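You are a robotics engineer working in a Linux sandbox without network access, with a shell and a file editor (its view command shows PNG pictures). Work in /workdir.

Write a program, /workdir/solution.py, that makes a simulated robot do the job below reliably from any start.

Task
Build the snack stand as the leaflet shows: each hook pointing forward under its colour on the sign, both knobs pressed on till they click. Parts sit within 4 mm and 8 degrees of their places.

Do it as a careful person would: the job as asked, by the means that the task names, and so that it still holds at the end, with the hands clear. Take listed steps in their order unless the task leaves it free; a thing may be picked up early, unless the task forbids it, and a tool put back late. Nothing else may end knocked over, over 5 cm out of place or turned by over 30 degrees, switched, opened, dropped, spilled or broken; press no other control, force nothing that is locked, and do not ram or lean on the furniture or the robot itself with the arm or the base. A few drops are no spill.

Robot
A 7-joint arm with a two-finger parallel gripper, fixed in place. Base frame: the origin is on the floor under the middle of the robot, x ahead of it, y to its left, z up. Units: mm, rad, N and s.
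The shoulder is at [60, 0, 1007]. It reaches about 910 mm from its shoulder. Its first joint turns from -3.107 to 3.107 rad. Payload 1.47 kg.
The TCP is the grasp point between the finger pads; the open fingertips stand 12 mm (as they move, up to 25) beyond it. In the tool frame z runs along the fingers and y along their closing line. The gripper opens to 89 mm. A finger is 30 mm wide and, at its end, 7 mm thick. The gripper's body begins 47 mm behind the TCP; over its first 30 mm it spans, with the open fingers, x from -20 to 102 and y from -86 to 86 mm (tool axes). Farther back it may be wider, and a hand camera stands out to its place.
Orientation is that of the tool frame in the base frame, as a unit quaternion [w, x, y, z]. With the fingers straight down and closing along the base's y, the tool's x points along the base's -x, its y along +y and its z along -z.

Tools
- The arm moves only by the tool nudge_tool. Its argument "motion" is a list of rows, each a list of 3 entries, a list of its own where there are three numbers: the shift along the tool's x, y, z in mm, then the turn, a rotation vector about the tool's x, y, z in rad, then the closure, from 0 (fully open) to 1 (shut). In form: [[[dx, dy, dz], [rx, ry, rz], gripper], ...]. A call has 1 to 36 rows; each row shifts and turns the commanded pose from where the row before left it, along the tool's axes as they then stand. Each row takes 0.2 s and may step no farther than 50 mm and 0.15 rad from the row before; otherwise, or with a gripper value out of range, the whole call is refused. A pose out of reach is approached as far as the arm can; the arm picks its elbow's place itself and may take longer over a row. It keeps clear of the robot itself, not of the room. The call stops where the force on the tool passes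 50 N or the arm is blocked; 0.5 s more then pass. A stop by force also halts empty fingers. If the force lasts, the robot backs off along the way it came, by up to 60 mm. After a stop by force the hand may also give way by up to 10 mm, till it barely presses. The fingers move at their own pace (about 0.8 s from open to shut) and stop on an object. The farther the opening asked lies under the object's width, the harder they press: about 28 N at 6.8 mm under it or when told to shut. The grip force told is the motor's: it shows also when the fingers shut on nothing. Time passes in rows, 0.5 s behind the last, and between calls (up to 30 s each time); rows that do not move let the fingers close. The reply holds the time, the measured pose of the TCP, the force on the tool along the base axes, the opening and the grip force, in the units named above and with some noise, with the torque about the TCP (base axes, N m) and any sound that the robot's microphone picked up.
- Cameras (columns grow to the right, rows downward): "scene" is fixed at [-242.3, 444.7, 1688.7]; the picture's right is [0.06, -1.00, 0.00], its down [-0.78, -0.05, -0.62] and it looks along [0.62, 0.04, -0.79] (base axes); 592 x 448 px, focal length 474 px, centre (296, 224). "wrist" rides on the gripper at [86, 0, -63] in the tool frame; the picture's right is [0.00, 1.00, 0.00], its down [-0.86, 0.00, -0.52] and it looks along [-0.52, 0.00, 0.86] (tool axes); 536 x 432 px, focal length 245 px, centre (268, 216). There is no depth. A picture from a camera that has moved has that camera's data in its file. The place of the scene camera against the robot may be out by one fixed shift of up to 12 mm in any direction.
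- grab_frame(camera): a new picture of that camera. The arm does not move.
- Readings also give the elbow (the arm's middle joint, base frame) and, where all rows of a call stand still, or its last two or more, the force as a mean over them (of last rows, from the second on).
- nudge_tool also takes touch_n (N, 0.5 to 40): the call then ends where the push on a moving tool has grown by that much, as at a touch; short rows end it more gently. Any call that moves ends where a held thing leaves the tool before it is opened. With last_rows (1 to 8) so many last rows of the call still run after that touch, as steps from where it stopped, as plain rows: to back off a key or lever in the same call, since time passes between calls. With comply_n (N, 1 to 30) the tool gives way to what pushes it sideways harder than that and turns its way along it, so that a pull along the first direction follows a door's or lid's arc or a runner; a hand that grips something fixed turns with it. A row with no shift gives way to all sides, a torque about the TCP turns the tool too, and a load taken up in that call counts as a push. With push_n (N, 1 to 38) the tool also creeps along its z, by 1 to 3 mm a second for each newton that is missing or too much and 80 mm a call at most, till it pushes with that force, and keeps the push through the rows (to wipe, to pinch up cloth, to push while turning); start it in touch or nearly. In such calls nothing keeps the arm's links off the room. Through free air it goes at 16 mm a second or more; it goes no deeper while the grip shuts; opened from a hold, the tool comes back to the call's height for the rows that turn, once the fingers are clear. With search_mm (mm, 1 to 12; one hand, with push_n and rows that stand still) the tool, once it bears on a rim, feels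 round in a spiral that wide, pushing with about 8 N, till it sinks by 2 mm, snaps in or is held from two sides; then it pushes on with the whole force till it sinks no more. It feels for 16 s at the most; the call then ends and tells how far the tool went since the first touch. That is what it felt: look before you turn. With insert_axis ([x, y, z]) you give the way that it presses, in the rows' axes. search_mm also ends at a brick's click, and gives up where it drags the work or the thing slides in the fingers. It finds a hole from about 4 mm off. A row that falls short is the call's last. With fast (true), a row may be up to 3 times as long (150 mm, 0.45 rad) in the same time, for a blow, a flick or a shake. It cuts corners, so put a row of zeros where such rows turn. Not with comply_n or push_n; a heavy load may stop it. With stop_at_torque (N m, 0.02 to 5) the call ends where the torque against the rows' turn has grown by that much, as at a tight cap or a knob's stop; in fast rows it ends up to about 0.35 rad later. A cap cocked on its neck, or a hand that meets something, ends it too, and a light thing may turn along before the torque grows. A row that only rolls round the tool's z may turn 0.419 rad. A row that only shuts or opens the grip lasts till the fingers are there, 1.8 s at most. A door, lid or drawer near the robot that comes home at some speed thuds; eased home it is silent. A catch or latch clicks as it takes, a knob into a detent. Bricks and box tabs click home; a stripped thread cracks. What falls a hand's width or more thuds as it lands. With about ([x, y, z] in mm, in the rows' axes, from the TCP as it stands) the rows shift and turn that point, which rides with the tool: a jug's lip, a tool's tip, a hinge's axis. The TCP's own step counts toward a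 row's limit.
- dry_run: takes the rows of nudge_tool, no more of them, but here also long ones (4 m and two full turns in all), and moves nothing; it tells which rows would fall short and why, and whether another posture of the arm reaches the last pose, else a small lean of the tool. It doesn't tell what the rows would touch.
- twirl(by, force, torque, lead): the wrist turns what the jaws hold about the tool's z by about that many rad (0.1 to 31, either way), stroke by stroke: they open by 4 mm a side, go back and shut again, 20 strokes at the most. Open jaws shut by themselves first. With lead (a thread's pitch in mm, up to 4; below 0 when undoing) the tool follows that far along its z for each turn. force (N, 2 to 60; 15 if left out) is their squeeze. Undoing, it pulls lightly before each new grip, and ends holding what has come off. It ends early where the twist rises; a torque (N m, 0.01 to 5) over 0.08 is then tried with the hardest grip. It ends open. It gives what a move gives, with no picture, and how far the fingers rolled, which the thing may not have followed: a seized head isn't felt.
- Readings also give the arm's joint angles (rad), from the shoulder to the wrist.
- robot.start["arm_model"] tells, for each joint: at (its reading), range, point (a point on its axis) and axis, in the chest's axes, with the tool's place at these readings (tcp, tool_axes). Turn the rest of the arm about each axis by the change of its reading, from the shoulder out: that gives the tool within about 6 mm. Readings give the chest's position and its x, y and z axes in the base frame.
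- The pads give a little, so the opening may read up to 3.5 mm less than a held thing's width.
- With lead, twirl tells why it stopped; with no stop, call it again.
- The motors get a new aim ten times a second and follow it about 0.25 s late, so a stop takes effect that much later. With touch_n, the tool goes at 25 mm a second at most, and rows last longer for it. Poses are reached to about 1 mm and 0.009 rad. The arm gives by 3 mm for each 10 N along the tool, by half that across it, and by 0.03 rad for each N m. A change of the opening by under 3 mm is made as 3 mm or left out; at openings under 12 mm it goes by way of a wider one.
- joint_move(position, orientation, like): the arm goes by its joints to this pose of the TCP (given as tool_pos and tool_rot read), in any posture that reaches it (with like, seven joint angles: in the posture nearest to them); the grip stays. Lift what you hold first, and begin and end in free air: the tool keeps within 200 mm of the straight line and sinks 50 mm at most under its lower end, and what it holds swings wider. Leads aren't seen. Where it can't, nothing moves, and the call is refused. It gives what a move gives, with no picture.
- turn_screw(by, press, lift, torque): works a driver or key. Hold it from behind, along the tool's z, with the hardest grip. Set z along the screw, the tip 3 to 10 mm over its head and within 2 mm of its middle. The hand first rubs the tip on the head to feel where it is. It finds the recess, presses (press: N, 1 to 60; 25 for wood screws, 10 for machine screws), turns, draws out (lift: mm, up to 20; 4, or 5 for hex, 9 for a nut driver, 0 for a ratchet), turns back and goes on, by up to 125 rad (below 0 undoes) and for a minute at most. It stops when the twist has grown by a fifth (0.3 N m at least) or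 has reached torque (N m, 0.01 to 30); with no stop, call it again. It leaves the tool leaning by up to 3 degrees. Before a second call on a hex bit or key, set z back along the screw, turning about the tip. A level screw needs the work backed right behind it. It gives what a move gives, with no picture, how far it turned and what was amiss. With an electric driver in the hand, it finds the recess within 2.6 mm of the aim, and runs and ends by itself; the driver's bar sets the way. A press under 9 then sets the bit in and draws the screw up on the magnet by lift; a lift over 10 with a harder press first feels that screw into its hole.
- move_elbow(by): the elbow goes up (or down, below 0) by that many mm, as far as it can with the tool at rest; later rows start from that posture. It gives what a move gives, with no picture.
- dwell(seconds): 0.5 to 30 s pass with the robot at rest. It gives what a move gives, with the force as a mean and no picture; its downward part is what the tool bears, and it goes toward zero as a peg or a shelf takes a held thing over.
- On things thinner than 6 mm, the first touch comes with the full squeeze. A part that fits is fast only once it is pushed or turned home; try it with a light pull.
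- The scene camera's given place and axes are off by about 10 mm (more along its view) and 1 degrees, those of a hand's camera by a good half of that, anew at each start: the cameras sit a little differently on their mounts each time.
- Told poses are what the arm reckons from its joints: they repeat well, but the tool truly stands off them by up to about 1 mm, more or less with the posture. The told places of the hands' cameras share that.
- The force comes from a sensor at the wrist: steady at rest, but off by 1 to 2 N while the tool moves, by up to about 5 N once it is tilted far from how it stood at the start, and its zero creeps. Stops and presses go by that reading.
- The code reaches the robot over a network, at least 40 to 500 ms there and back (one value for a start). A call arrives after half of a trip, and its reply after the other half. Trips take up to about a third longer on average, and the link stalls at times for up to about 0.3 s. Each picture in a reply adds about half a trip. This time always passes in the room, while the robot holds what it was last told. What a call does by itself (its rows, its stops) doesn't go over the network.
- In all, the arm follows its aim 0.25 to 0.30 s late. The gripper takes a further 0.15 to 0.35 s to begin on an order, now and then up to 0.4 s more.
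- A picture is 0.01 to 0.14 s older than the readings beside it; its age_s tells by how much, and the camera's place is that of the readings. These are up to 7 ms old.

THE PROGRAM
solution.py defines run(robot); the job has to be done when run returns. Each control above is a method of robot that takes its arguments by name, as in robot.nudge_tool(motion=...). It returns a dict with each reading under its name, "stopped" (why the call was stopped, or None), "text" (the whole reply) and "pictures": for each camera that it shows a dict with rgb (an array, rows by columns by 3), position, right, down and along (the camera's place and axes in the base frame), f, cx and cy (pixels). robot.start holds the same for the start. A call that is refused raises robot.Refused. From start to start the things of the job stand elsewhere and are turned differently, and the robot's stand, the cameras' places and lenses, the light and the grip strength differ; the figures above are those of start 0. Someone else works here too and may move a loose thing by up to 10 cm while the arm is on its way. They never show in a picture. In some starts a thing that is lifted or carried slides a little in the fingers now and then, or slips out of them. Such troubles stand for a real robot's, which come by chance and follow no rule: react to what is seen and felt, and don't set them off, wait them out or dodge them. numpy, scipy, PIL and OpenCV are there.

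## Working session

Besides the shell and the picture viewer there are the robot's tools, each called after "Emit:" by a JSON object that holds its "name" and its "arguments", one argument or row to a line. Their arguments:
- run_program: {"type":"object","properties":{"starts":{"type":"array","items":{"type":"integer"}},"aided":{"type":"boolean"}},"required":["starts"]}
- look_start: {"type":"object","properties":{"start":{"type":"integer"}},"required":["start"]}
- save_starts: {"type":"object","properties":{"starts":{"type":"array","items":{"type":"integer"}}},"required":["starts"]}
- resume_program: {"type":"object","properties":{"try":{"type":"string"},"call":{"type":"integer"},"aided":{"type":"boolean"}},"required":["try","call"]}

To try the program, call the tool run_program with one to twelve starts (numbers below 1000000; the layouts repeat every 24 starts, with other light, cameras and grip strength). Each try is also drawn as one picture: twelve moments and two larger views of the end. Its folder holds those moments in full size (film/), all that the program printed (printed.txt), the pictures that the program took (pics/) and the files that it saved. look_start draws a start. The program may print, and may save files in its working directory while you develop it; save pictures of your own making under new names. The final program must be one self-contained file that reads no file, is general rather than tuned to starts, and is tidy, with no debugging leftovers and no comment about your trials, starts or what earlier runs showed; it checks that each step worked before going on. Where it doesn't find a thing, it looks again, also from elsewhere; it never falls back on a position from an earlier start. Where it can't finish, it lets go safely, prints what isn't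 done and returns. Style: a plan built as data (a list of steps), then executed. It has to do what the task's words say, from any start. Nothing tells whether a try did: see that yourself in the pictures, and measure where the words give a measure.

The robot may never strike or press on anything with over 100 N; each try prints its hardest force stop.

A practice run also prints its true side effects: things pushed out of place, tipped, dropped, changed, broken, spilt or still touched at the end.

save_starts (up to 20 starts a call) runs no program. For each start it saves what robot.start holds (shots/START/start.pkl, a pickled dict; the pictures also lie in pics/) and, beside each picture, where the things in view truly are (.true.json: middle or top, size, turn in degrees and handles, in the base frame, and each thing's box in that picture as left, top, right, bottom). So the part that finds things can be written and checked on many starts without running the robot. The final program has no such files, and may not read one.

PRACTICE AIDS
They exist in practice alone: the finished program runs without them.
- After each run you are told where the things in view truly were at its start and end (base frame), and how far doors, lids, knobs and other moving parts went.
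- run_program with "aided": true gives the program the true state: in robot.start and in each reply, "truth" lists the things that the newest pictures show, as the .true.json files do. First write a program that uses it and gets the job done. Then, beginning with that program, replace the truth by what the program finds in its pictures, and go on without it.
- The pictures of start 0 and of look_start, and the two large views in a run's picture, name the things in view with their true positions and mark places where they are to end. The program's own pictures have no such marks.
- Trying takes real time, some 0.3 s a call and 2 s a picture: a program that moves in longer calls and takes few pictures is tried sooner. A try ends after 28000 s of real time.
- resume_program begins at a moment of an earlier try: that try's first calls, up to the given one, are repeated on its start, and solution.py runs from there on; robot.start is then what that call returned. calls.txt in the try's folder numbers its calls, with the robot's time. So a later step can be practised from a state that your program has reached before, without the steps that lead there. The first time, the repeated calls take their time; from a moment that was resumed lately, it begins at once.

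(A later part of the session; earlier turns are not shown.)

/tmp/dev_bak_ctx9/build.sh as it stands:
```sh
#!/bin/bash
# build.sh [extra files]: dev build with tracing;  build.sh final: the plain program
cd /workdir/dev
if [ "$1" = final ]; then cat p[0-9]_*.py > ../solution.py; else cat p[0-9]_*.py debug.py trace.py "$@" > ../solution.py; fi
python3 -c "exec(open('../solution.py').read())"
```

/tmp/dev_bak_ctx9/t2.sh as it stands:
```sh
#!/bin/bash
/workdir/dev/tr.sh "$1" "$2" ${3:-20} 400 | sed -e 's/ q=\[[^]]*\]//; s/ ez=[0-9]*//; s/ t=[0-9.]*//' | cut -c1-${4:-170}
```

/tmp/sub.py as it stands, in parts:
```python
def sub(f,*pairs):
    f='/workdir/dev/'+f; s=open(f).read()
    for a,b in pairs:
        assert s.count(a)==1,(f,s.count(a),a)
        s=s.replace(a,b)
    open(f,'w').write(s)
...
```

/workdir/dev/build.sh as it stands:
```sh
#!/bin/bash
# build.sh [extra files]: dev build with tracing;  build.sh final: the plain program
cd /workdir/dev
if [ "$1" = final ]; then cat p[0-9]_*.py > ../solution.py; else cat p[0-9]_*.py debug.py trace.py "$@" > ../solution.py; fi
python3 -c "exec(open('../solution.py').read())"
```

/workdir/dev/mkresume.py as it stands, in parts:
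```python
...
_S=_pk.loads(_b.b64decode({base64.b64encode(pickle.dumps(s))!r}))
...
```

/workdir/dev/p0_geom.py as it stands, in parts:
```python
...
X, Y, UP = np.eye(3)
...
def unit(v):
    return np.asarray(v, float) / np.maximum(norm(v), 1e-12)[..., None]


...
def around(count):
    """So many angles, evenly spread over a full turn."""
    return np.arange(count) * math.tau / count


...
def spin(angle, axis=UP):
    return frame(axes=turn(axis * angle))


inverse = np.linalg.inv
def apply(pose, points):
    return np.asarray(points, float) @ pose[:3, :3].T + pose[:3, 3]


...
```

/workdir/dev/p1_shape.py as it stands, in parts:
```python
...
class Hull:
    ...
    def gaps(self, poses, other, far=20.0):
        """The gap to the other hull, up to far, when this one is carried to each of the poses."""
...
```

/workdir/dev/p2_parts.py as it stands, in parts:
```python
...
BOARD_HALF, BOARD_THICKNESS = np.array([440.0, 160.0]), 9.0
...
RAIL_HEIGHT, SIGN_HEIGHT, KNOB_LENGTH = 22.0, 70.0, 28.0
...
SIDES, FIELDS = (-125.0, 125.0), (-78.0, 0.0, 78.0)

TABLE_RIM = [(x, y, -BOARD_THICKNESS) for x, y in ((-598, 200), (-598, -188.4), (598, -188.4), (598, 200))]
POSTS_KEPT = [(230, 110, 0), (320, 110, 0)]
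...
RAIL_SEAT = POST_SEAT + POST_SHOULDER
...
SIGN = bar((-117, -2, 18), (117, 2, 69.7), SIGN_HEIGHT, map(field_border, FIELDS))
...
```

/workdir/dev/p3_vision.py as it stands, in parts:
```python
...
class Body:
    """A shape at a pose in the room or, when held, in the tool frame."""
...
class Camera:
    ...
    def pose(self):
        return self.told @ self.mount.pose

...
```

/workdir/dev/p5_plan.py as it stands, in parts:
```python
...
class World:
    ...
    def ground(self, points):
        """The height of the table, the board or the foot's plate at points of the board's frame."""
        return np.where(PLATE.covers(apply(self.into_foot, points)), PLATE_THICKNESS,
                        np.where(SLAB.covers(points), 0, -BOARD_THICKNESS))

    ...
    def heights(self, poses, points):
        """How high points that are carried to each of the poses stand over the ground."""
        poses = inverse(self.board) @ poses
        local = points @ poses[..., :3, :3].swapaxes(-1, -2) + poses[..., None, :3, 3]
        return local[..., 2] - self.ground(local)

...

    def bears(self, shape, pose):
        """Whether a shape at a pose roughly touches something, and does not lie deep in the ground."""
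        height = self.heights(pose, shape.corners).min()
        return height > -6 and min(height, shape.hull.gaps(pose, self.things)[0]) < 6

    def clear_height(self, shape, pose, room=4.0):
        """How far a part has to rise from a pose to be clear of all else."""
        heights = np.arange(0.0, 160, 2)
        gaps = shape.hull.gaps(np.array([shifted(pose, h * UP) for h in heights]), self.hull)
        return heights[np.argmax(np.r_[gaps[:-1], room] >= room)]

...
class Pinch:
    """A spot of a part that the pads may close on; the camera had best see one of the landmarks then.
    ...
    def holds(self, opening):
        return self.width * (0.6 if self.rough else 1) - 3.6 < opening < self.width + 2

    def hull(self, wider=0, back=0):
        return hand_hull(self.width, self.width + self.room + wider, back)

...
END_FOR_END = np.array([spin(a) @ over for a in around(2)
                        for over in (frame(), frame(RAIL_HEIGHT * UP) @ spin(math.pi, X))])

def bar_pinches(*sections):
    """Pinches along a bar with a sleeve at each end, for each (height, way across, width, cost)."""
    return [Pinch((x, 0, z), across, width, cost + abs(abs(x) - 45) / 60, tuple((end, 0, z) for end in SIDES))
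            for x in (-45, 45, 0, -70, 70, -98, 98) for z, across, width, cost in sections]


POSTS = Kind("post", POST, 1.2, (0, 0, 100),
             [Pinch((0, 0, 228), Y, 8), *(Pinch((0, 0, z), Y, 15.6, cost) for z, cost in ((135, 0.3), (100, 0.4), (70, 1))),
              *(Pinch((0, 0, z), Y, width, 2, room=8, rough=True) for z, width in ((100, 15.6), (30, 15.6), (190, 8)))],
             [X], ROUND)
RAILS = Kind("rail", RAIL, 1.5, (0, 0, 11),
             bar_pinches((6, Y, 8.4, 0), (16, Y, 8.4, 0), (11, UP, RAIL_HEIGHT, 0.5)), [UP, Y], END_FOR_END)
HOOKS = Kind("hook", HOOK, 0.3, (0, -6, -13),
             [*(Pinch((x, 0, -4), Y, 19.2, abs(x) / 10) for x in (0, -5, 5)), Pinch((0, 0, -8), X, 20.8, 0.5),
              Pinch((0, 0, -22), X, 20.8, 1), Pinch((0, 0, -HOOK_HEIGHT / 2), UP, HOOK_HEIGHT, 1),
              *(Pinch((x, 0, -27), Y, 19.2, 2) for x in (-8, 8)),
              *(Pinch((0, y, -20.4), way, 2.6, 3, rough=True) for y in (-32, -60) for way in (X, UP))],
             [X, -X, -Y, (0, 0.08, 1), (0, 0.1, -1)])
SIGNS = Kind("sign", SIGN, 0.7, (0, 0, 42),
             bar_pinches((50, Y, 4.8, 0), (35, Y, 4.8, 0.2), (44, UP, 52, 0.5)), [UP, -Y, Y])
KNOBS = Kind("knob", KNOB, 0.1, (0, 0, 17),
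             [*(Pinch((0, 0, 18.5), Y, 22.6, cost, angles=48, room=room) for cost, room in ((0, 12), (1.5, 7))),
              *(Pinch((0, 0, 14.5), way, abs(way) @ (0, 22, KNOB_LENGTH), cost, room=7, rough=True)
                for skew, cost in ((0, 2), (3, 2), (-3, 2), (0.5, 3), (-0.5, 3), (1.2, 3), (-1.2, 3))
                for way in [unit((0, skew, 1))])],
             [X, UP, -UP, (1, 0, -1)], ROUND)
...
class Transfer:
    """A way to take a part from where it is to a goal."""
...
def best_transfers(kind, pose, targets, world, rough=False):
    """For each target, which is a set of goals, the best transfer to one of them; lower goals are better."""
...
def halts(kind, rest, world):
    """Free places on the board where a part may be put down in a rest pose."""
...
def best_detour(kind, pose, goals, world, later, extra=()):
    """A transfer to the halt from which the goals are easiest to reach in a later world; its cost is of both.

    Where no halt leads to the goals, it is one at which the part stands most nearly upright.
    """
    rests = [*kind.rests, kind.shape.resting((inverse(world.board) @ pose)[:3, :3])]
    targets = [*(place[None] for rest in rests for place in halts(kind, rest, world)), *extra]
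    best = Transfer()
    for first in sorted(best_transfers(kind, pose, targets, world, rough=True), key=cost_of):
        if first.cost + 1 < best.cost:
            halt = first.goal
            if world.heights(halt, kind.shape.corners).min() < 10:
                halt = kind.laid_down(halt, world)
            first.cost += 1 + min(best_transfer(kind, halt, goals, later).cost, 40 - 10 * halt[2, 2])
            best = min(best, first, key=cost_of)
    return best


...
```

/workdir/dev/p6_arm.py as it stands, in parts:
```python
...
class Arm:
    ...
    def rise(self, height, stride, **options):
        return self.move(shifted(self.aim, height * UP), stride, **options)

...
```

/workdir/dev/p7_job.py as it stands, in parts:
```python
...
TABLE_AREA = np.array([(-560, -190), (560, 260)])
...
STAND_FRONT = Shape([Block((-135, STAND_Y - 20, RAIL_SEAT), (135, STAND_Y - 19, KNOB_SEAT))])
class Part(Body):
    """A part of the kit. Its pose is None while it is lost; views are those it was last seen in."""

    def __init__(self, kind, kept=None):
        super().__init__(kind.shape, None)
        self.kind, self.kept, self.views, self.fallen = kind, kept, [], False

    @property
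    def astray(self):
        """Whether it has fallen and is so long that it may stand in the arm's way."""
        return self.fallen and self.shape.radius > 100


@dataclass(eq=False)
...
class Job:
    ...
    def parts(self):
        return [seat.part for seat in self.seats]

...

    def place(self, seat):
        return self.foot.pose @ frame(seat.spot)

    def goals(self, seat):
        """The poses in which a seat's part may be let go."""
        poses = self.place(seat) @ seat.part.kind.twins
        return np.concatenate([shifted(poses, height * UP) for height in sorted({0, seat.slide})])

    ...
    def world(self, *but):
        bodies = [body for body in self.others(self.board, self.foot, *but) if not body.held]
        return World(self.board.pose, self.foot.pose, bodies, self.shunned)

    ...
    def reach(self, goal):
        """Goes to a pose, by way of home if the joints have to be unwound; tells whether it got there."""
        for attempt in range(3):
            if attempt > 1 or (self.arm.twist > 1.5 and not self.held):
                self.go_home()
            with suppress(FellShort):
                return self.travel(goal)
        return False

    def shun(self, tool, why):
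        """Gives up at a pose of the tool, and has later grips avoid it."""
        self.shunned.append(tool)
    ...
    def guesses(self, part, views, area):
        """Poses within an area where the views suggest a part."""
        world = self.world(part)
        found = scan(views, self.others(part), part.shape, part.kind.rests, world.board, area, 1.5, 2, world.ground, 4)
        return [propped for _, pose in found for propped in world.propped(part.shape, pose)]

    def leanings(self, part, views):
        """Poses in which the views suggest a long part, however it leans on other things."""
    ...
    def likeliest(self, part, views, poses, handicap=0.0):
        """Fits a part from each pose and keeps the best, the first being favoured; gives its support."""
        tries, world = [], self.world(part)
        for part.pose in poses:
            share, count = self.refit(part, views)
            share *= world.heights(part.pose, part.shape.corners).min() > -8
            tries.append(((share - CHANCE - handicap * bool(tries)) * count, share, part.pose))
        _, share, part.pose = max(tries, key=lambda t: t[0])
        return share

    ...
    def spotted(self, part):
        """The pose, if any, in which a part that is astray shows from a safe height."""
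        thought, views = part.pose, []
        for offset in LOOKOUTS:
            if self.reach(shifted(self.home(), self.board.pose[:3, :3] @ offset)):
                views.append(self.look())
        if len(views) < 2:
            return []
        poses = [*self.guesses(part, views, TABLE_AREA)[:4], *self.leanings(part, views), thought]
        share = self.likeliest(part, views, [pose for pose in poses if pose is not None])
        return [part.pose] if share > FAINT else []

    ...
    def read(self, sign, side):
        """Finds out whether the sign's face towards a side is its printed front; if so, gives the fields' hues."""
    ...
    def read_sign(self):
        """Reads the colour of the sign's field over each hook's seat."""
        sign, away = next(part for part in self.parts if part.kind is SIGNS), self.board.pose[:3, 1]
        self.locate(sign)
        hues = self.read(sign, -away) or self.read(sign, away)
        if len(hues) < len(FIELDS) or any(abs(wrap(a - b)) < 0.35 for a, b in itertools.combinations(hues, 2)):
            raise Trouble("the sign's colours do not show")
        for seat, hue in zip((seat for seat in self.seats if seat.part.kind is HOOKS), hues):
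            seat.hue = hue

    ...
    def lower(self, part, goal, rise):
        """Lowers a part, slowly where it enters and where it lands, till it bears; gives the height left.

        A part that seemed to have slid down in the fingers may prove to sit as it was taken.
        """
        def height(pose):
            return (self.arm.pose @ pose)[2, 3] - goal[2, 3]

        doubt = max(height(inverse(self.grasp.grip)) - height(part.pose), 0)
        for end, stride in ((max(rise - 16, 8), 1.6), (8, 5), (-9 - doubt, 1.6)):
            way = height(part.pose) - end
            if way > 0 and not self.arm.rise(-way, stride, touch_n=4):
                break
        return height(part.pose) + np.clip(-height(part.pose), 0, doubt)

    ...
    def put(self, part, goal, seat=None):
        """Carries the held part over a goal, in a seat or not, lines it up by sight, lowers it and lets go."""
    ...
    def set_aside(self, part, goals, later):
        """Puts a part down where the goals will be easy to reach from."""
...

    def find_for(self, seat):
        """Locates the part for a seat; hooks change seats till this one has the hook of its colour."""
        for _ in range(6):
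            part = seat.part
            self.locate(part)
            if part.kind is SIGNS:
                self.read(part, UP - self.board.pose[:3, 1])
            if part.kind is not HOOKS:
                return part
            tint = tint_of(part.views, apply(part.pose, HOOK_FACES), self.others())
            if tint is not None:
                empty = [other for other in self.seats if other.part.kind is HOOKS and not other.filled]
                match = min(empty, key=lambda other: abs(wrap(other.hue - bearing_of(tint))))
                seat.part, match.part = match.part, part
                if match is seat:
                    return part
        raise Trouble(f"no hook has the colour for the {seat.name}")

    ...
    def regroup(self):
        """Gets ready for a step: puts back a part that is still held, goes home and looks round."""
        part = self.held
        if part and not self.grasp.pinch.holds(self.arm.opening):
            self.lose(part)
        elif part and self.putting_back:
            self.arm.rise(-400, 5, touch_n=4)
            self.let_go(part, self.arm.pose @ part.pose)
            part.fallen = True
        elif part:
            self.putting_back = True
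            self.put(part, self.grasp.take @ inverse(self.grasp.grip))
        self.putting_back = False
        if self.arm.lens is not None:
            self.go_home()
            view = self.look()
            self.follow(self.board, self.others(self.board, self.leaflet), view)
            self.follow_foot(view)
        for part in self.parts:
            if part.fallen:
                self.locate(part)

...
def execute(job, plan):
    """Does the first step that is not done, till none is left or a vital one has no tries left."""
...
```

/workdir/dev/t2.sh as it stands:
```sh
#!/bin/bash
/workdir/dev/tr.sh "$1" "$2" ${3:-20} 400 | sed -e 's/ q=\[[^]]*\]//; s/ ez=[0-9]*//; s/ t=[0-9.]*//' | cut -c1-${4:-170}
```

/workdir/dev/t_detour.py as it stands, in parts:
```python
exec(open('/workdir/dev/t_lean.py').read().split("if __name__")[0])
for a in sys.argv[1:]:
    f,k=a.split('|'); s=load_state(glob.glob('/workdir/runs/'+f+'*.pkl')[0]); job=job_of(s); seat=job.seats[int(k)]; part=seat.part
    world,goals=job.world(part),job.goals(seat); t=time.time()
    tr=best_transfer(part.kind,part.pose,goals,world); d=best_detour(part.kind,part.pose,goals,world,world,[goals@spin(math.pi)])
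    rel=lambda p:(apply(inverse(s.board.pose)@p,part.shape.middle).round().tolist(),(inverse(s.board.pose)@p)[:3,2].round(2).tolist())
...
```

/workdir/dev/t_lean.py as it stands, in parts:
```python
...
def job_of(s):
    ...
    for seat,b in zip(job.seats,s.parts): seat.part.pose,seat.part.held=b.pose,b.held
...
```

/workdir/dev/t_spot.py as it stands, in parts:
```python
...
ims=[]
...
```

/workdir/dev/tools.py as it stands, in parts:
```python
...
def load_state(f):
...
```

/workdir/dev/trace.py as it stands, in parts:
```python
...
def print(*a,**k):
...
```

View /workdir/v/m.png

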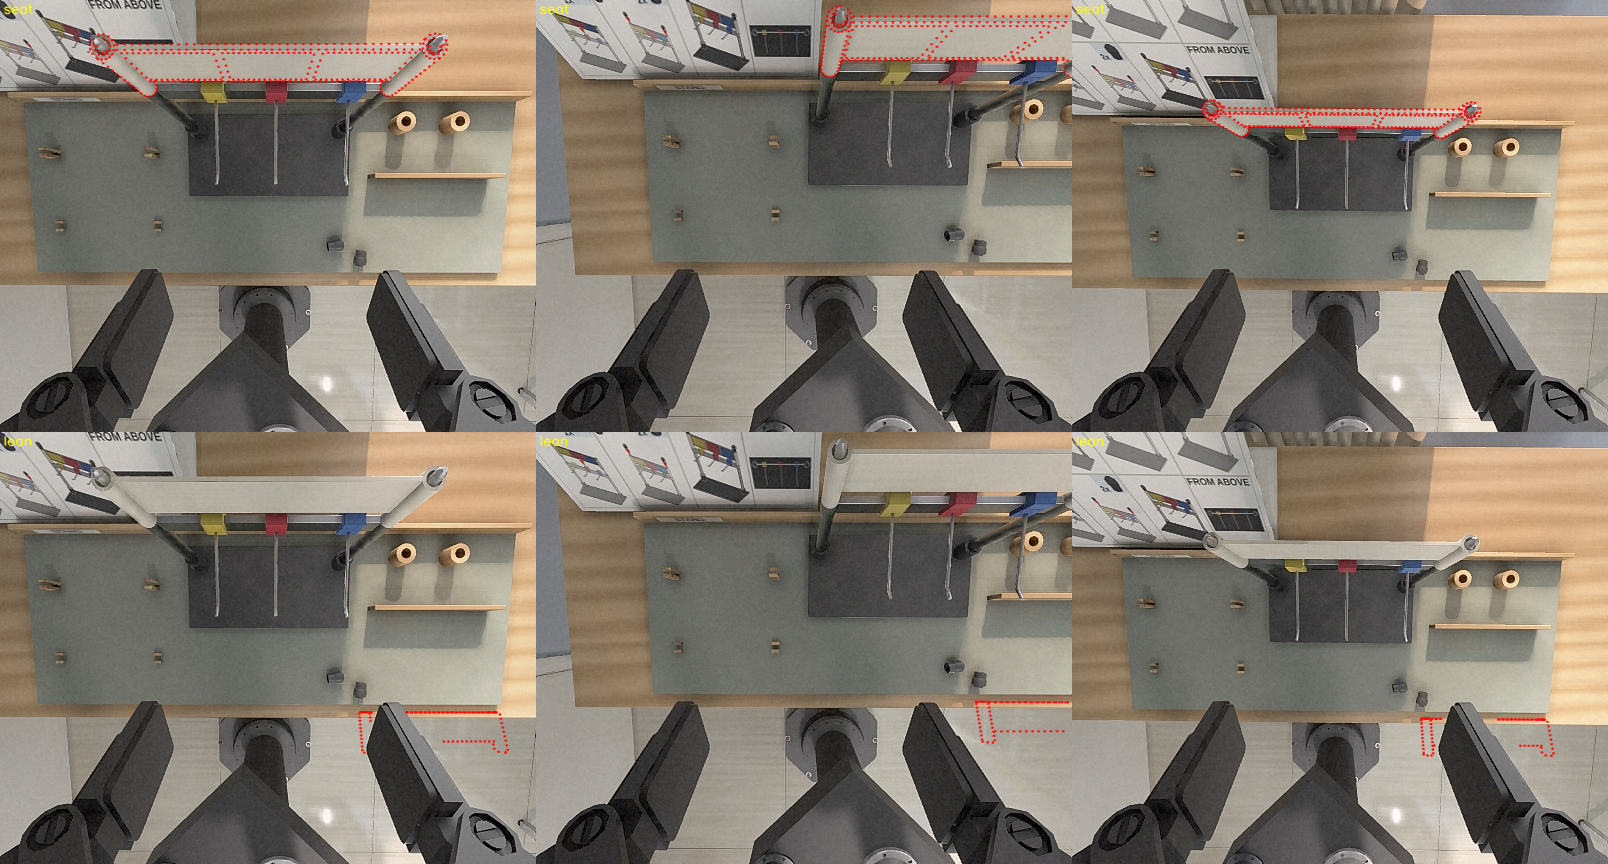

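```bash
cd /workdir/dev; export OMP_NUM_THREADS=1; cat /tmp/sub.py; python3 - <<'E'
exec(open('/tmp/sub.py').read())
sub('p5_plan.py',
('''    def bears(self, shape, pose):
        """Whether a shape at a pose roughly touches something, and does not lie deep in the ground."""
        height = self.heights(pose, shape.corners).min()
        return height > -6 and min(height, shape.hull.gaps(pose, self.things)[0]) < 6
''','''    def allows(self, shape, pose):
        """Whether a shape at a pose neither lies deep in the ground nor tips over the table's front edge."""
        depth = apply(inverse(self.board) @ pose, shape.middle)[1]
        return self.heights(pose, shape.corners).min() > -8 and depth > TABLE_FRONT

    def bears(self, shape, pose):
        """Whether a shape at a pose roughly touches something."""
        return min(self.heights(pose, shape.corners).min(), shape.hull.gaps(pose, self.things)[0]) < 6
'''),
('''self.width * (0.6 if self.rough else 1)''','''self.width * (0.5 if self.rough else 1)'''),
('''def bar_pinches(*sections):
    """Pinches along a bar with a sleeve at each end, for each (height, way across, width, cost)."""
    return [Pinch((x, 0, z), across, width, cost + abs(abs(x) - 45) / 60, tuple((end, 0, z) for end in SIDES))
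            for x in (-45, 45, 0, -70, 70, -98, 98) for z, across, width, cost in sections]
''','''def bar_pinches(*sections):
    """Pinches along a bar with a sleeve at each end, for each (height, way across, width, cost)."""
    return [Pinch((x, 0, z), across, width, cost + abs(abs(x) - 45) / 60, tuple((end, 0, z) for end in SIDES))
            for x in (-45, 45, 0, -70, 70, -98, 98) for z, across, width, cost in sections]


def skew_pinches(point, thickness, height, skews, cost, **rest):
    """Rough pinches over the corners of an upright oblong; a skew is the slope of the way across it."""
    ways = [unit((0, side * skew, 1)) for skew in skews for side in (1, -1)]
    return [Pinch(point, way, abs(way) @ (0, thickness, height), cost, rough=True, **rest) for way in ways]
'''),
('''             bar_pinches((6, Y, 8.4, 0), (16, Y, 8.4, 0), (11, UP, RAIL_HEIGHT, 0.5)), [UP, Y], END_FOR_END)''',
'''             [*bar_pinches((6, Y, 8.4, 0), (16, Y, 8.4, 0), (11, UP, RAIL_HEIGHT, 0.5)),
              *(pinch for x in (-45, 45) for pinch in skew_pinches((x, 0, 11), 8.4, RAIL_HEIGHT, (0.4, 1.3), 3))],
             [UP, Y], END_FOR_END)'''),
('''             bar_pinches((50, Y, 4.8, 0), (35, Y, 4.8, 0.2), (44, UP, 52, 0.5)), [UP, -Y, Y])''',
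'''             [*bar_pinches((50, Y, 4.8, 0), (35, Y, 4.8, 0.2), (44, UP, 52, 0.5)),
              *(pinch for x in (-45, 45) for pinch in skew_pinches((x, 0, 44), 4.8, 52, [0.25], 3))],
             [UP, -Y, Y])'''),
('''              *(Pinch((0, 0, 14.5), way, abs(way) @ (0, 22, KNOB_LENGTH), cost, room=7, rough=True)
                for skew, cost in ((0, 2), (3, 2), (-3, 2), (0.5, 3), (-0.5, 3), (1.2, 3), (-1.2, 3))
                for way in [unit((0, skew, 1))])],''',
'''              Pinch((0, 0, 14.5), UP, KNOB_LENGTH, 2, room=7, rough=True),
              *skew_pinches((0, 0, 14.5), 22, KNOB_LENGTH, [3], 2, room=7),
              *skew_pinches((0, 0, 14.5), 22, KNOB_LENGTH, (0.5, 1.2), 3, room=7)],'''))
sub('p2_parts.py',
('''TABLE_RIM = [(x, y, -BOARD_THICKNESS) for x, y in ((-598, 200), (-598, -188.4), (598, -188.4), (598, 200))]''',
'''TABLE_FRONT = -188.4
TABLE_RIM = [(x, y, -BOARD_THICKNESS) for x, y in ((-598, 200), (-598, TABLE_FRONT), (598, TABLE_FRONT), (598, 200))]'''))
sub('p7_job.py',
('''            share *= world.heights(part.pose, part.shape.corners).min() > -8
''','''            share *= world.allows(part.shape, part.pose)
'''),
('''        poses = [*self.guesses(part, views, TABLE_AREA)[:4], *self.leanings(part, views), thought]
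''','''        places = [self.place(seat) for seat in self.seats if seat.part.kind is part.kind and not seat.filled]
        poses = [*self.guesses(part, views, TABLE_AREA)[:4], *self.leanings(part, views), thought,
                 *(place @ spin(yaw) for place in places for yaw in around(2))]
'''),
('''        for end, stride in ((max(rise - 16, 8), 1.6), (8, 5), (-9 - doubt, 1.6)):
            way = height(part.pose) - end
            if way > 0 and not self.arm.rise(-way, stride, touch_n=4):
                break
''','''        with suppress(FellShort):
            for end, stride in ((max(rise - 16, 8), 1.6), (8, 5), (-9 - doubt, 1.6)):
                way = height(part.pose) - end
                if way > 0 and not self.arm.rise(-way, stride, touch_n=4):
                    break
'''),
('''            self.putting_back = True
            self.put(''','''            self.putting_back = True
            self.arm.rise(self.world().clear_height(part.shape, self.arm.pose @ part.pose), 5, touch_n=12)
            self.put('''),
('''    def find_for(self, seat):
        """Locates the part for a seat; hooks change seats till this one has the hook of its colour."""
''','''    def uncover(self):
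        """Sets the sign aside if it is on the stand, or leans on it."""
        seat, stand = self.sign_seat, Body(STAND_FRONT, self.foot.pose)
        if seat.part.pose is not None and SIGN.hull.gaps(seat.part.pose, stand.hull, 60)[0] < 60:
            seat.filled = False
            self.set_aside(seat.part, self.goals(seat), self.world(seat.part))
            self.regroup()

    def find_for(self, seat):
        """Locates the part for a seat; hooks change seats till this one has the hook of its colour."""
        if seat.part.kind is HOOKS:
            self.uncover()
'''),
('''    def place(self, seat):
''','''    @property
    def sign_seat(self):
        return next(seat for seat in self.seats if seat.part.kind is SIGNS)

    def place(self, seat):
'''),
('''        sign, away = next(part for part in self.parts if part.kind is SIGNS), self.board.pose[:3, 1]
''','''        sign, away = self.sign_seat.part, self.board.pose[:3, 1]
'''))
E
python3 t_detour.py "033_start63/s238_ident|2" "033_start62/s603_step|6" "033_start62/s614_step|6"; python3 t_spot.py
python3 - <<'E'
exec(open('/workdir/dev/t_lean.py').read().split("if __name__")[0])
for f in ('033_start62/s614_step','033_start63/s238_ident'):
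    s=load_state('/workdir/runs/'+f+'.pkl'); job=job_of(s)
    print(SIGN.hull.gaps(job.parts[6].pose,Body(STAND_FRONT,job.foot.pose).hull,200))
E
```

```text
def sub(f,*pairs):
    f='/workdir/dev/'+f; s=open(f).read()
    for a,b in pairs:
        assert s.count(a)==1,(f,s.count(a),a)
        s=s.replace(a,b)
    open(f,'w').write(s)
def cut(f,start,end,new):
    """replace from the start marker up to (not including) the end marker"""
    f='/workdir/dev/'+f; s=open(f).read()
    assert s.count(start)==1,(s.count(start),start)
    i=s.index(start); j=s.index(end,i+len(start)) if end else len(s)
    open(f,'w').write(s[:i]+new+s[j:])
033_start63/s238_ident|2 ([-221.0, -68.0, 8.0], [0.77, -0.51, 0.39]) direct inf detour 7.5 (([-0.0, 100.0, 177.0], [0.0, 0.0, 1.0]), (45, 0, 11), True) 5 s
033_start62/s603_step|6 ([-153.0, 3.0, 97.0], [-0.09, -1.0, -0.0]) direct 3.4 detour 4.3 (([300.0, -130.0, 38.0], [0.0, 0.0, 1.0]), (45, 0, 50), False) 9 s
033_start62/s614_step|6 ([-153.0, 3.0, 97.0], [-0.09, -1.0, -0.0]) direct 3.4 detour 4.3 (([300.0, -130.0, 38.0], [0.0, 0.0, 1.0]), (45, 0, 50), False) 8 s
seat ->0.43 (np.float64(0.4327878742797827), np.float64(192.8724950473051)) [ -0.  98. 223.]
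seat25 ->0.16 (np.float64(0.1618412154142974), np.float64(262.36633643912785)) [ -0.  97. 246.]
lean ->0.00 (np.float64(0.3161391901800805), np.float64(94.03661167958222)) [302. -58. -13.]
[48]
[95]
```

```bash
cd /workdir/dev; export OMP_NUM_THREADS=1; python3 - <<'E'
exec(open('/tmp/sub.py').read())
sub('p7_job.py',
('''        """Sets the sign aside if it is on the stand, or leans on it."""
        seat, stand = self.sign_seat, Body(STAND_FRONT, self.foot.pose)
        if seat.part.pose is not None and SIGN.hull.gaps(seat.part.pose, stand.hull, 60)[0] < 60:
''','''        """Sets the sign aside if it reaches up to the hooks, on the stand or leaning on it."""
        seat = self.sign_seat
        if seat.part.pose is not None and self.world().heights(seat.part.pose, SIGN.corners).max() > RAIL_SEAT - 30:
'''))
sub('p5_plan.py',
('''    targets = [*(place[None] for rest in rests for place in halts(kind, rest, world)), *extra]
    best = Transfer()
    for first in sorted(best_transfers(kind, pose, targets, world, rough=True), key=cost_of):
''','''    targets = [place[None] for rest in rests for place in halts(kind, rest, world)]
    firsts = best_transfers(kind, pose, targets, world, rough=True) + best_transfers(kind, pose, extra, world)
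    best = Transfer()
    for first in sorted(firsts, key=cost_of):
'''))
E
python3 t_detour.py "033_start63/s238_ident|2"; sed -n 1,60p t_fall2.py
```

```text
033_start63/s238_ident|2 ([-221.0, -68.0, 8.0], [0.77, -0.51, 0.39]) direct inf detour 10.9 (([-300.0, -55.0, 19.0], [-0.51, -0.77, 0.39]), (45, 0, 11), True) 2 s
"""as t_fall, with the routes"""
exec(open("/workdir/dev/t_fall.py").read().rsplit("if __name__",1)[0])
def rt(*a):
    global txt
    r=route(*a)
    if r is None:
        t=time.time(); r=winding_route(*a); txt+=f' wind({r and len(r)},{time.time()-t:.0f}s)'
    return r
CASES=[(int(a.split(':')[1]),a.split(':')[0]) for a in sys.argv[1:]] if ':' in sys.argv[1] else [(s,n) for s in range(int(sys.argv[1]),int(sys.argv[1])+int(sys.argv[2])) for n in sys.argv[3:]]
if 1:
    for seed,name in CASES:
        n,B,kind,pose,goals,W,lean=case(seed,name); t=time.time(); txt=f"{name} seed {seed} n={n} at {apply(inverse(B),apply(pose,kind.shape.middle)).round().tolist()} up {pose[2,:3].round(2).tolist()} {'lean' if lean else ''}:"
        job=Job.__new__(Job); job.board=Body(BOARD,B); home=job.home()
        for hop in range(6):
            tr=best_transfer(kind,pose,goals,W); via=False
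            if tr.cost>AWKWARD:
                d=best_detour(kind,pose,goals,W,W,[goals@spin(math.pi)])
                if d.cost<tr.cost: tr,via=d,True
            if tr.goal is None: txt+=' NOGRIP'; break
            o=round(tr.pinch.width+tr.pinch.room); w=round(tr.pinch.width); W2=copy.copy(W); W2.hull=W.hull+kind.shape.hull.at(pose)
            if rt(home,tr.take@frame(-APPROACH*UP),hand_hull(o,o),W2) is None: txt+=' NOWAYIN'; break
            if rt(shifted(tr.take,W.lift(kind.shape,pose)*UP),shifted(tr.goal@tr.grip,(W.clear_height(kind.shape,tr.goal)+STANDOFF)*UP),hand_hull(w,w)+kind.shape.hull.at(inverse(tr.grip)),W) is None: txt+=' NOWAYOUT'; break
            txt+=f" {'via' if via else 'ok'}({tr.cost:.0f}{'R' if tr.pinch.rough else ''})"; pose=tr.goal
            if not via: break
        else: txt+=' LOOP'
        print(txt,f'{time.time()-t:.0f}s',flush=True)
```

```bash
cd /workdir/dev; export OMP_NUM_THREADS=1; cat mkresume.py; python3 mkresume.py 033_start63 233; tail -22 ../solution.py | cut -c1-200; grep -n "^23[0-5]" ../runs/033_start63/calls.txt | cut -c1-120
```

```text
"""mkresume.py RUN CALL [extra.py]: a dev build that goes on from the last saved state at or before CALL"""
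import sys,glob,pickle,base64,subprocess,re
run,call=sys.argv[1],int(sys.argv[2])
fs=[f for f in glob.glob(f'/workdir/runs/{run}/s[0-9]*.pkl') if int(re.search(r'/s(\d+)_',f).group(1))<=call]
import os
f=max(fs,key=lambda f:(int(re.search(r'/s(\d+)_',f).group(1)),os.path.getmtime(f))); s=pickle.load(open(f,'rb')); print(f,s.get('step'))
code=f'''
import base64 as _b
_S=_pk.loads(_b.b64decode({base64.b64encode(pickle.dumps(s))!r}))
def _restore(robot):
    seats=make_seats(); job=Job(robot,seats); s=_S
    job.board=Body(BOARD,s['board']); job.foot=Body(FOOT,s.get('foot',s['board'])); job.leaflet=Body(LEAFLET,s['leaflet']); job.arm.mount.pose=s['mount']; job.arm.lens=s['lens']
    job.arm.closure=s.get('closure',0.0); job.look()
    for k,(seat,(n,p,h)) in enumerate(zip(seats,s['parts'])):
        seat.part.pose,seat.part.held=p,h; seat.part.views=[job.camera] if s['views'][k] else []
        if 'filled' in s: seat.filled,seat.hue=s['filled'][k],s['hues'][k]
    return job,seats
def _go(robot):
    job,seats=_restore(robot); plan=make_plan(seats); names=[p.what for p in plan]
    undone=execute(job,plan[names.index(_S['step']):])
    print("not done:",[u.what for u in undone])
def _run(robot): _go(robot)
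'''
open('/tmp/resume.py','w').write(code)
subprocess.run(['/workdir/dev/build.sh','/tmp/resume.py',*sys.argv[3:]])
/workdir/runs/033_start63/s233_step.pkl fit the rail
    with open('trace.txt','a') as f: _print(*a,file=f)
    if a and not str(a[0]).startswith((' ','BOARD','CAL','LEAF','IDENT','HELD','MISPL','LOWER','PICK','HUE','HOME','=====')): _print(*a)
def run(robot):
    try: _run(Spy(robot))
    except Exception:
        import traceback; print(traceback.format_exc())

import base64 as _b
_S=_pk.loads(_b.b64decode(b'gASVCQoAAAAAAAB9lCiMBWJvYXJklIwWbnVtcHkuX2NvcmUubXVsdGlhcnJheZSMDF9yZWNvbnN0cnVjdJSTlIwFbnVtcHmUjAduZGFycmF5lJOUSwCFlEMBYpSHlFKUKEsBSwRLBIaUaAWMBWR0eXBllJOUjAJmOJSJiIeUUpQo
def _restore(robot):
    seats=make_seats(); job=Job(robot,seats); s=_S
    job.board=Body(BOARD,s['board']); job.foot=Body(FOOT,s.get('foot',s['board'])); job.leaflet=Body(LEAFLET,s['leaflet']); job.arm.mount.pose=s['mount']; job.arm.lens=s['lens']
    job.arm.closure=s.get('closure',0.0); job.look()
    for k,(seat,(n,p,h)) in enumerate(zip(seats,s['parts'])):
        seat.part.pose,seat.part.held=p,h; seat.part.views=[job.camera] if s['views'][k] else []
        if 'filled' in s: seat.filled,seat.hue=s['filled'][k],s['hues'][k]
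    return job,seats
def _go(robot):
    job,seats=_restore(robot); plan=make_plan(seats); names=[p.what for p in plan]
    undone=execute(job,plan[names.index(_S['step']):])
    print("not done:",[u.what for u in undone])
def _run(robot): _go(robot)
230:230 577.9 s grab_frame
231:231 579.7 s joint_move
232:232 586.4 s nudge_tool
233:233 586.7 s grab_frame
234:234 592.0 s joint_move
235:235 598.7 s nudge_tool
```

Emit:
{"name": "resume_program", "arguments": {
  "try": "033_start63",
  "call": 233,
  "aided": true
}}

```text
start 63: the program ran to its end; ended at 1257 s after 348 calls; force stops 0; side effects: none; picture: runs/035_start63/film.png
truly, at the start (base frame, mm): stand post middle [633.0, 279.0, 880.0], turned -45.0 degrees; stand post middle [696.0, 216.0, 880.0], turned -45.0 degrees; packet hook middle [636.0, 84.0, 778.0], turned -45.0 degrees; packet hook middle [523.0, 197.0, 778.0], turned -45.0 degrees; packet hook middle [579.0, 141.0, 778.0], turned -45.0 degrees; hook rail middle [130.0, 542.0, 760.0], turned -25.0 degrees; snack sign middle [226.0, 615.0, 784.0], turned -45.0 degrees; end knob middle [350.0, 265.0, 760.0], turned -105.0 degrees; end knob middle [223.0, 374.0, 760.0], turned -80.0 degrees; grey work board middle [392.0, 364.0, 761.0], turned -45.0 degrees; stand foot middle [433.0, 405.0, 768.0], turned -45.0 degrees
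truly, at the end (base frame, mm): stand post middle [375.0, 523.0, 886.0], turned -26.0 degrees; stand post middle [551.0, 346.0, 886.0], turned -45.0 degrees; packet hook middle [376.0, 458.0, 931.0], turned -45.0 degrees; packet hook middle [431.0, 403.0, 931.0], turned -45.0 degrees; packet hook middle [487.0, 347.0, 932.0], turned -45.0 degrees; hook rail middle [463.0, 435.0, 926.0], turned -45.0 degrees; snack sign middle [463.0, 434.0, 972.0], turned -45.0 degrees; end knob middle [551.0, 346.0, 1022.0], turned -131.0 degrees; end knob middle [375.0, 523.0, 1022.0], turned -109.0 degrees; grey work board middle [392.0, 364.0, 761.0], turned -45.0 degrees; stand foot middle [433.0, 405.0, 768.0], turned -45.0 degrees
truly, parts that move: left curtain slides from 0 (shut) to 806 (open) mm: 644.6 at the start, 644.6 to 644.6 on the way, 644.6 at the end
not done: []
```

```bash
cd /workdir/dev; export OMP_NUM_THREADS=1; ./t2.sh 035_start63 "=====" 200 170 | grep -v "^ *#" | grep -v "HOME\|leanings\|tint" | head -14; python3 mkresume.py 033_start62 614
```

```text
===== fit the rail call 4 cpu 1
IDENT rail True [-230.3,-61.4,3.8] [1118,576,890] [0.43,0.57] | est-true [-0.2,0.4,-2.0] true [-222.0,-67.0,10.0] yaw 12.0 tilt 66
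PICK rail cost 11.0 (45,0,11) spot [0.0,0.0,18.0] tilt 0.04 -> 0.04 goal [-294.3,-46.4,15.6] [1165,-372,-479]
HELD rail off 2.2 vs grip [0.19 0. 1.26] [ 3.65 7.8 -0.98] 0.52/38 | est-true [-0.9,0.8,-2.8] true [-299.0,-56.0,66.0] yaw -78.0 tilt 65
HELD rail off 3.3 vs grip [ 0.17 -0.13 0.48] [ 7.43 -12.29 2.64] 0.53/39 | est-true [-0.8,0.1,-3.2] true [-299.0,-54.0,34.0] yaw -78.0 tilt 66
HELD rail off 0.2 vs grip [ 0.2 -0.12 0.5 ] [ 7.53 -13.4 2.53] 0.53/39 | est-true [-0.9,0.2,-3.5] true [-298.0,-55.0,33.0] yaw -78.0 tilt 66
LOWERED left -8.8 of 0 [-294.3,-45.9,5.6] [1171,-373,-477]
IDENT rail True [-298.7,-46.9,9.2] [1526,-440,-440] [0.41,0.47] | est-true [-3.1,2.1,0.5] true [-302.0,-58.0,9.0] yaw -77.0 tilt 90
PICK rail cost 4.9 (-45,0,11) spot [7.0,0.0,18.0] tilt 0.26 -> 1.57 goal [-0.0,100.0,165.5] [0,0,0]
HELD rail off 1.9 vs grip [ 0.45 -0.24 0.46] [0.59 6.26 1.47] 0.59/34 | est-true [-2.0,0.6,-0.0] true [1.0,49.0,296.0] yaw -45.0 tilt 180
HELD rail off 1.2 vs grip [ 0.37 -0.31 0.14] [-0.66 1.23 2.61] 0.62/34 | est-true [-1.4,-0.0,-0.5] true [2.0,100.0,297.0] yaw -45.0 tilt 180
MISPLACED [[0.1,-1.1],[0.1,0.4]]
LOWERED left 0.0 of 110 [-0.3,99.6,165.3] [-3,0,0]
IDENT rail True [0.4,99.3,165.7] [4,-1,0] [0.52,0.57] | est-true [-0.5,0.3,0.0] true [1.0,99.0,177.0] yaw -45.0 tilt 180
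/workdir/runs/033_start62/s614_step.pkl fit the left hook
```

Emit:
{"name": "resume_program", "arguments": {
  "try": "033_start62",
  "call": 614,
  "aided": true
}}

```text
start 62: the program ran to its end; ended at 1450 s after 48 calls; force stops 0; side effects: none; picture: runs/036_start62/film.png
truly, at the start (base frame, mm): stand post middle [704.0, 279.0, 880.0], turned -45.0 degrees; stand post middle [767.0, 216.0, 880.0], turned -45.0 degrees; packet hook middle [706.0, 84.0, 778.0], turned -45.0 degrees; packet hook middle [593.0, 197.0, 778.0], turned -45.0 degrees; packet hook middle [650.0, 141.0, 778.0], turned -45.0 degrees; hook rail middle [197.0, 629.0, 760.0], turned -55.0 degrees; snack sign middle [297.0, 615.0, 784.0], turned -45.0 degrees; end knob middle [448.0, 159.0, 760.0], turned 153.0 degrees; end knob middle [282.0, 394.0, 760.0], turned 163.0 degrees; grey work board middle [463.0, 364.0, 761.0], turned -45.0 degrees; stand foot middle [504.0, 405.0, 768.0], turned -45.0 degrees
truly, at the end (base frame, mm): stand post middle [446.0, 524.0, 886.0], turned -14.0 degrees; stand post middle [622.0, 347.0, 886.0], turned -163.0 degrees; packet hook middle [448.0, 457.0, 932.0], turned -45.0 degrees; packet hook middle [505.0, 400.0, 931.0], turned -45.0 degrees; packet hook middle [557.0, 348.0, 931.0], turned -45.0 degrees; hook rail middle [534.0, 435.0, 926.0], turned 135.0 degrees; snack sign middle [584.0, 59.0, 784.0], turned -45.0 degrees; end knob middle [409.0, 311.0, 761.0], turned 45.0 degrees; end knob middle [282.0, 397.0, 761.0], turned 75.0 degrees; stand foot middle [504.0, 405.0, 768.0], turned -45.0 degrees; grey work board middle [463.0, 364.0, 761.0], turned -45.0 degrees; left curtain middle [846.0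, 601.0, 1174.0], slid to 644.6 (shut 0.0, open 806.0); stand leaflet middle [423.0, 788.0, 873.0], turned -44.0 degrees
truly, parts that move: left curtain slides from 0 (shut) to 806 (open) mm: 644.6 at the start, 644.6 to 644.6 on the way, 644.6 at the end
Traceback (most recent call last):
  File "solution.py", line 2202, in run
    try: _run(Spy(robot))
         ~~~~^^^^^^^^^^^^
  File "solution.py", line 2220, in _run
    def _run(robot): _go(robot)
                     ~~~^^^^^^^
  File "solution.py", line 2218, in _go
    undone=execute(job,plan[names.index(_S['step']):])
  File "solution.py", line 2106, in execute
    step.act(job, *step.args)
    ~~~~~~~~^^^^^^^^^^^^^^^^^
  File "solution.py", line 2194, in act
    return f(job,*a)
  File "solution.py", line 1968, in install
    part, place = self.find_for(seat), self.place(seat)
                  ~~~~~~~~~~~~~^^^^^^
  File "solution.py", line 1959, in find_for
    match = min(empty, key=lambda other: abs(wrap(other.hue - bearing_of(tint))))
ValueError: min() iterable argument is empty
```

```bash
cd /workdir/dev; export OMP_NUM_THREADS=1; ./t2.sh 036_start62 "=====" 200 170 | grep -v "^ *#" | grep -v "HOME\|leanings\|tint\|HELD" | head -14; python3 - <<'E'
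exec(open('/tmp/sub.py').read())
sub('p7_job.py',
('''                empty = [other for other in self.seats if other.part.kind is HOOKS and not other.filled]
                match = min(empty, key''','''                empty = [other for other in self.seats if other.part.kind is HOOKS and not other.filled]
                match = min([seat, *empty], key'''))
sub('mkresume.py',("undone=execute(job,plan[names.index(_S['step']):])","undone=execute(job,plan[names.index(_S['step']):])"))
E
python3 mkresume.py 033_start62 614
```

```text
===== fit the left hook call 3 cpu 1
IDENT sign True [-149.7,37.9,97.4] [1445,-676,549] [0.71,0.77] | est-true [1.0,-0.4,-1.2] true [-154.0,3.0,99.0] yaw -50.0 tilt 90
PICK sign cost 4.3 (45,0,50) spot [0.0,0.0,8.0] tilt 1.21 -> 0.52 goal [300.0,-130.0,3.0] [0,0,0]
LOWERED left -3.2 of 0 [300.1,-130.1,-0.3] [-2,-1,4]
IDENT hook True [-77.4,99.8,199.2] [92,-57,-2] [0.45,0.54] | est-true [1.6,1.0,-4.0] true [-78.0,55.0,184.0] yaw -45.0 tilt 3
===== fit the middle hook call 44 cpu 11
IDENT hook True [4.0,99.9,199.0] [51,-21,-2] [0.69,0.57] | est-true [1.7,0.4,-1.4] true [3.0,55.0,183.0] yaw -45.0 tilt 3
Traceback (most recent call last):
 File "solution.py",line 2202,in run
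 try: _run(Spy(robot))
 ~~~~^^^^^^^^^^^^
 File "solution.py",line 2220,in _run
 def _run(robot): _go(robot)
 ~~~^^^^^^^
/workdir/runs/033_start62/s614_step.pkl fit the left hook
```

Emit:
{"name": "resume_program", "arguments": {
  "try": "033_start62",
  "call": 614,
  "aided": true
}}

```text
start 62: the program ran to its end; ended at 1803 s after 226 calls; force stops 0; side effects: none; picture: runs/037_start62/film.png
truly, at the start (base frame, mm): stand post middle [704.0, 279.0, 880.0], turned -45.0 degrees; stand post middle [767.0, 216.0, 880.0], turned -45.0 degrees; packet hook middle [706.0, 84.0, 778.0], turned -45.0 degrees; packet hook middle [593.0, 197.0, 778.0], turned -45.0 degrees; packet hook middle [650.0, 141.0, 778.0], turned -45.0 degrees; hook rail middle [197.0, 629.0, 760.0], turned -55.0 degrees; snack sign middle [297.0, 615.0, 784.0], turned -45.0 degrees; end knob middle [448.0, 159.0, 760.0], turned 153.0 degrees; end knob middle [282.0, 394.0, 760.0], turned 163.0 degrees; grey work board middle [463.0, 364.0, 761.0], turned -45.0 degrees; stand foot middle [504.0, 405.0, 768.0], turned -45.0 degrees
truly, at the end (base frame, mm): stand post middle [446.0, 524.0, 886.0], turned -14.0 degrees; stand post middle [622.0, 347.0, 886.0], turned -163.0 degrees; packet hook middle [448.0, 457.0, 932.0], turned -45.0 degrees; packet hook middle [502.0, 403.0, 932.0], turned -45.0 degrees; packet hook middle [557.0, 348.0, 932.0], turned -45.0 degrees; hook rail middle [535.0, 435.0, 926.0], turned 135.0 degrees; snack sign middle [534.0, 435.0, 972.0], turned -45.0 degrees; end knob middle [446.0, 524.0, 1022.0], turned -137.0 degrees; end knob middle [622.0, 347.0, 1022.0], turned -160.0 degrees; grey work board middle [463.0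, 364.0, 761.0], turned -45.0 degrees; stand foot middle [504.0, 405.0, 768.0], turned -45.0 degrees
truly, parts that move: left curtain slides from 0 (shut) to 806 (open) mm: 644.6 at the start, 644.6 to 644.6 on the way, 644.6 at the end
not done: []
```

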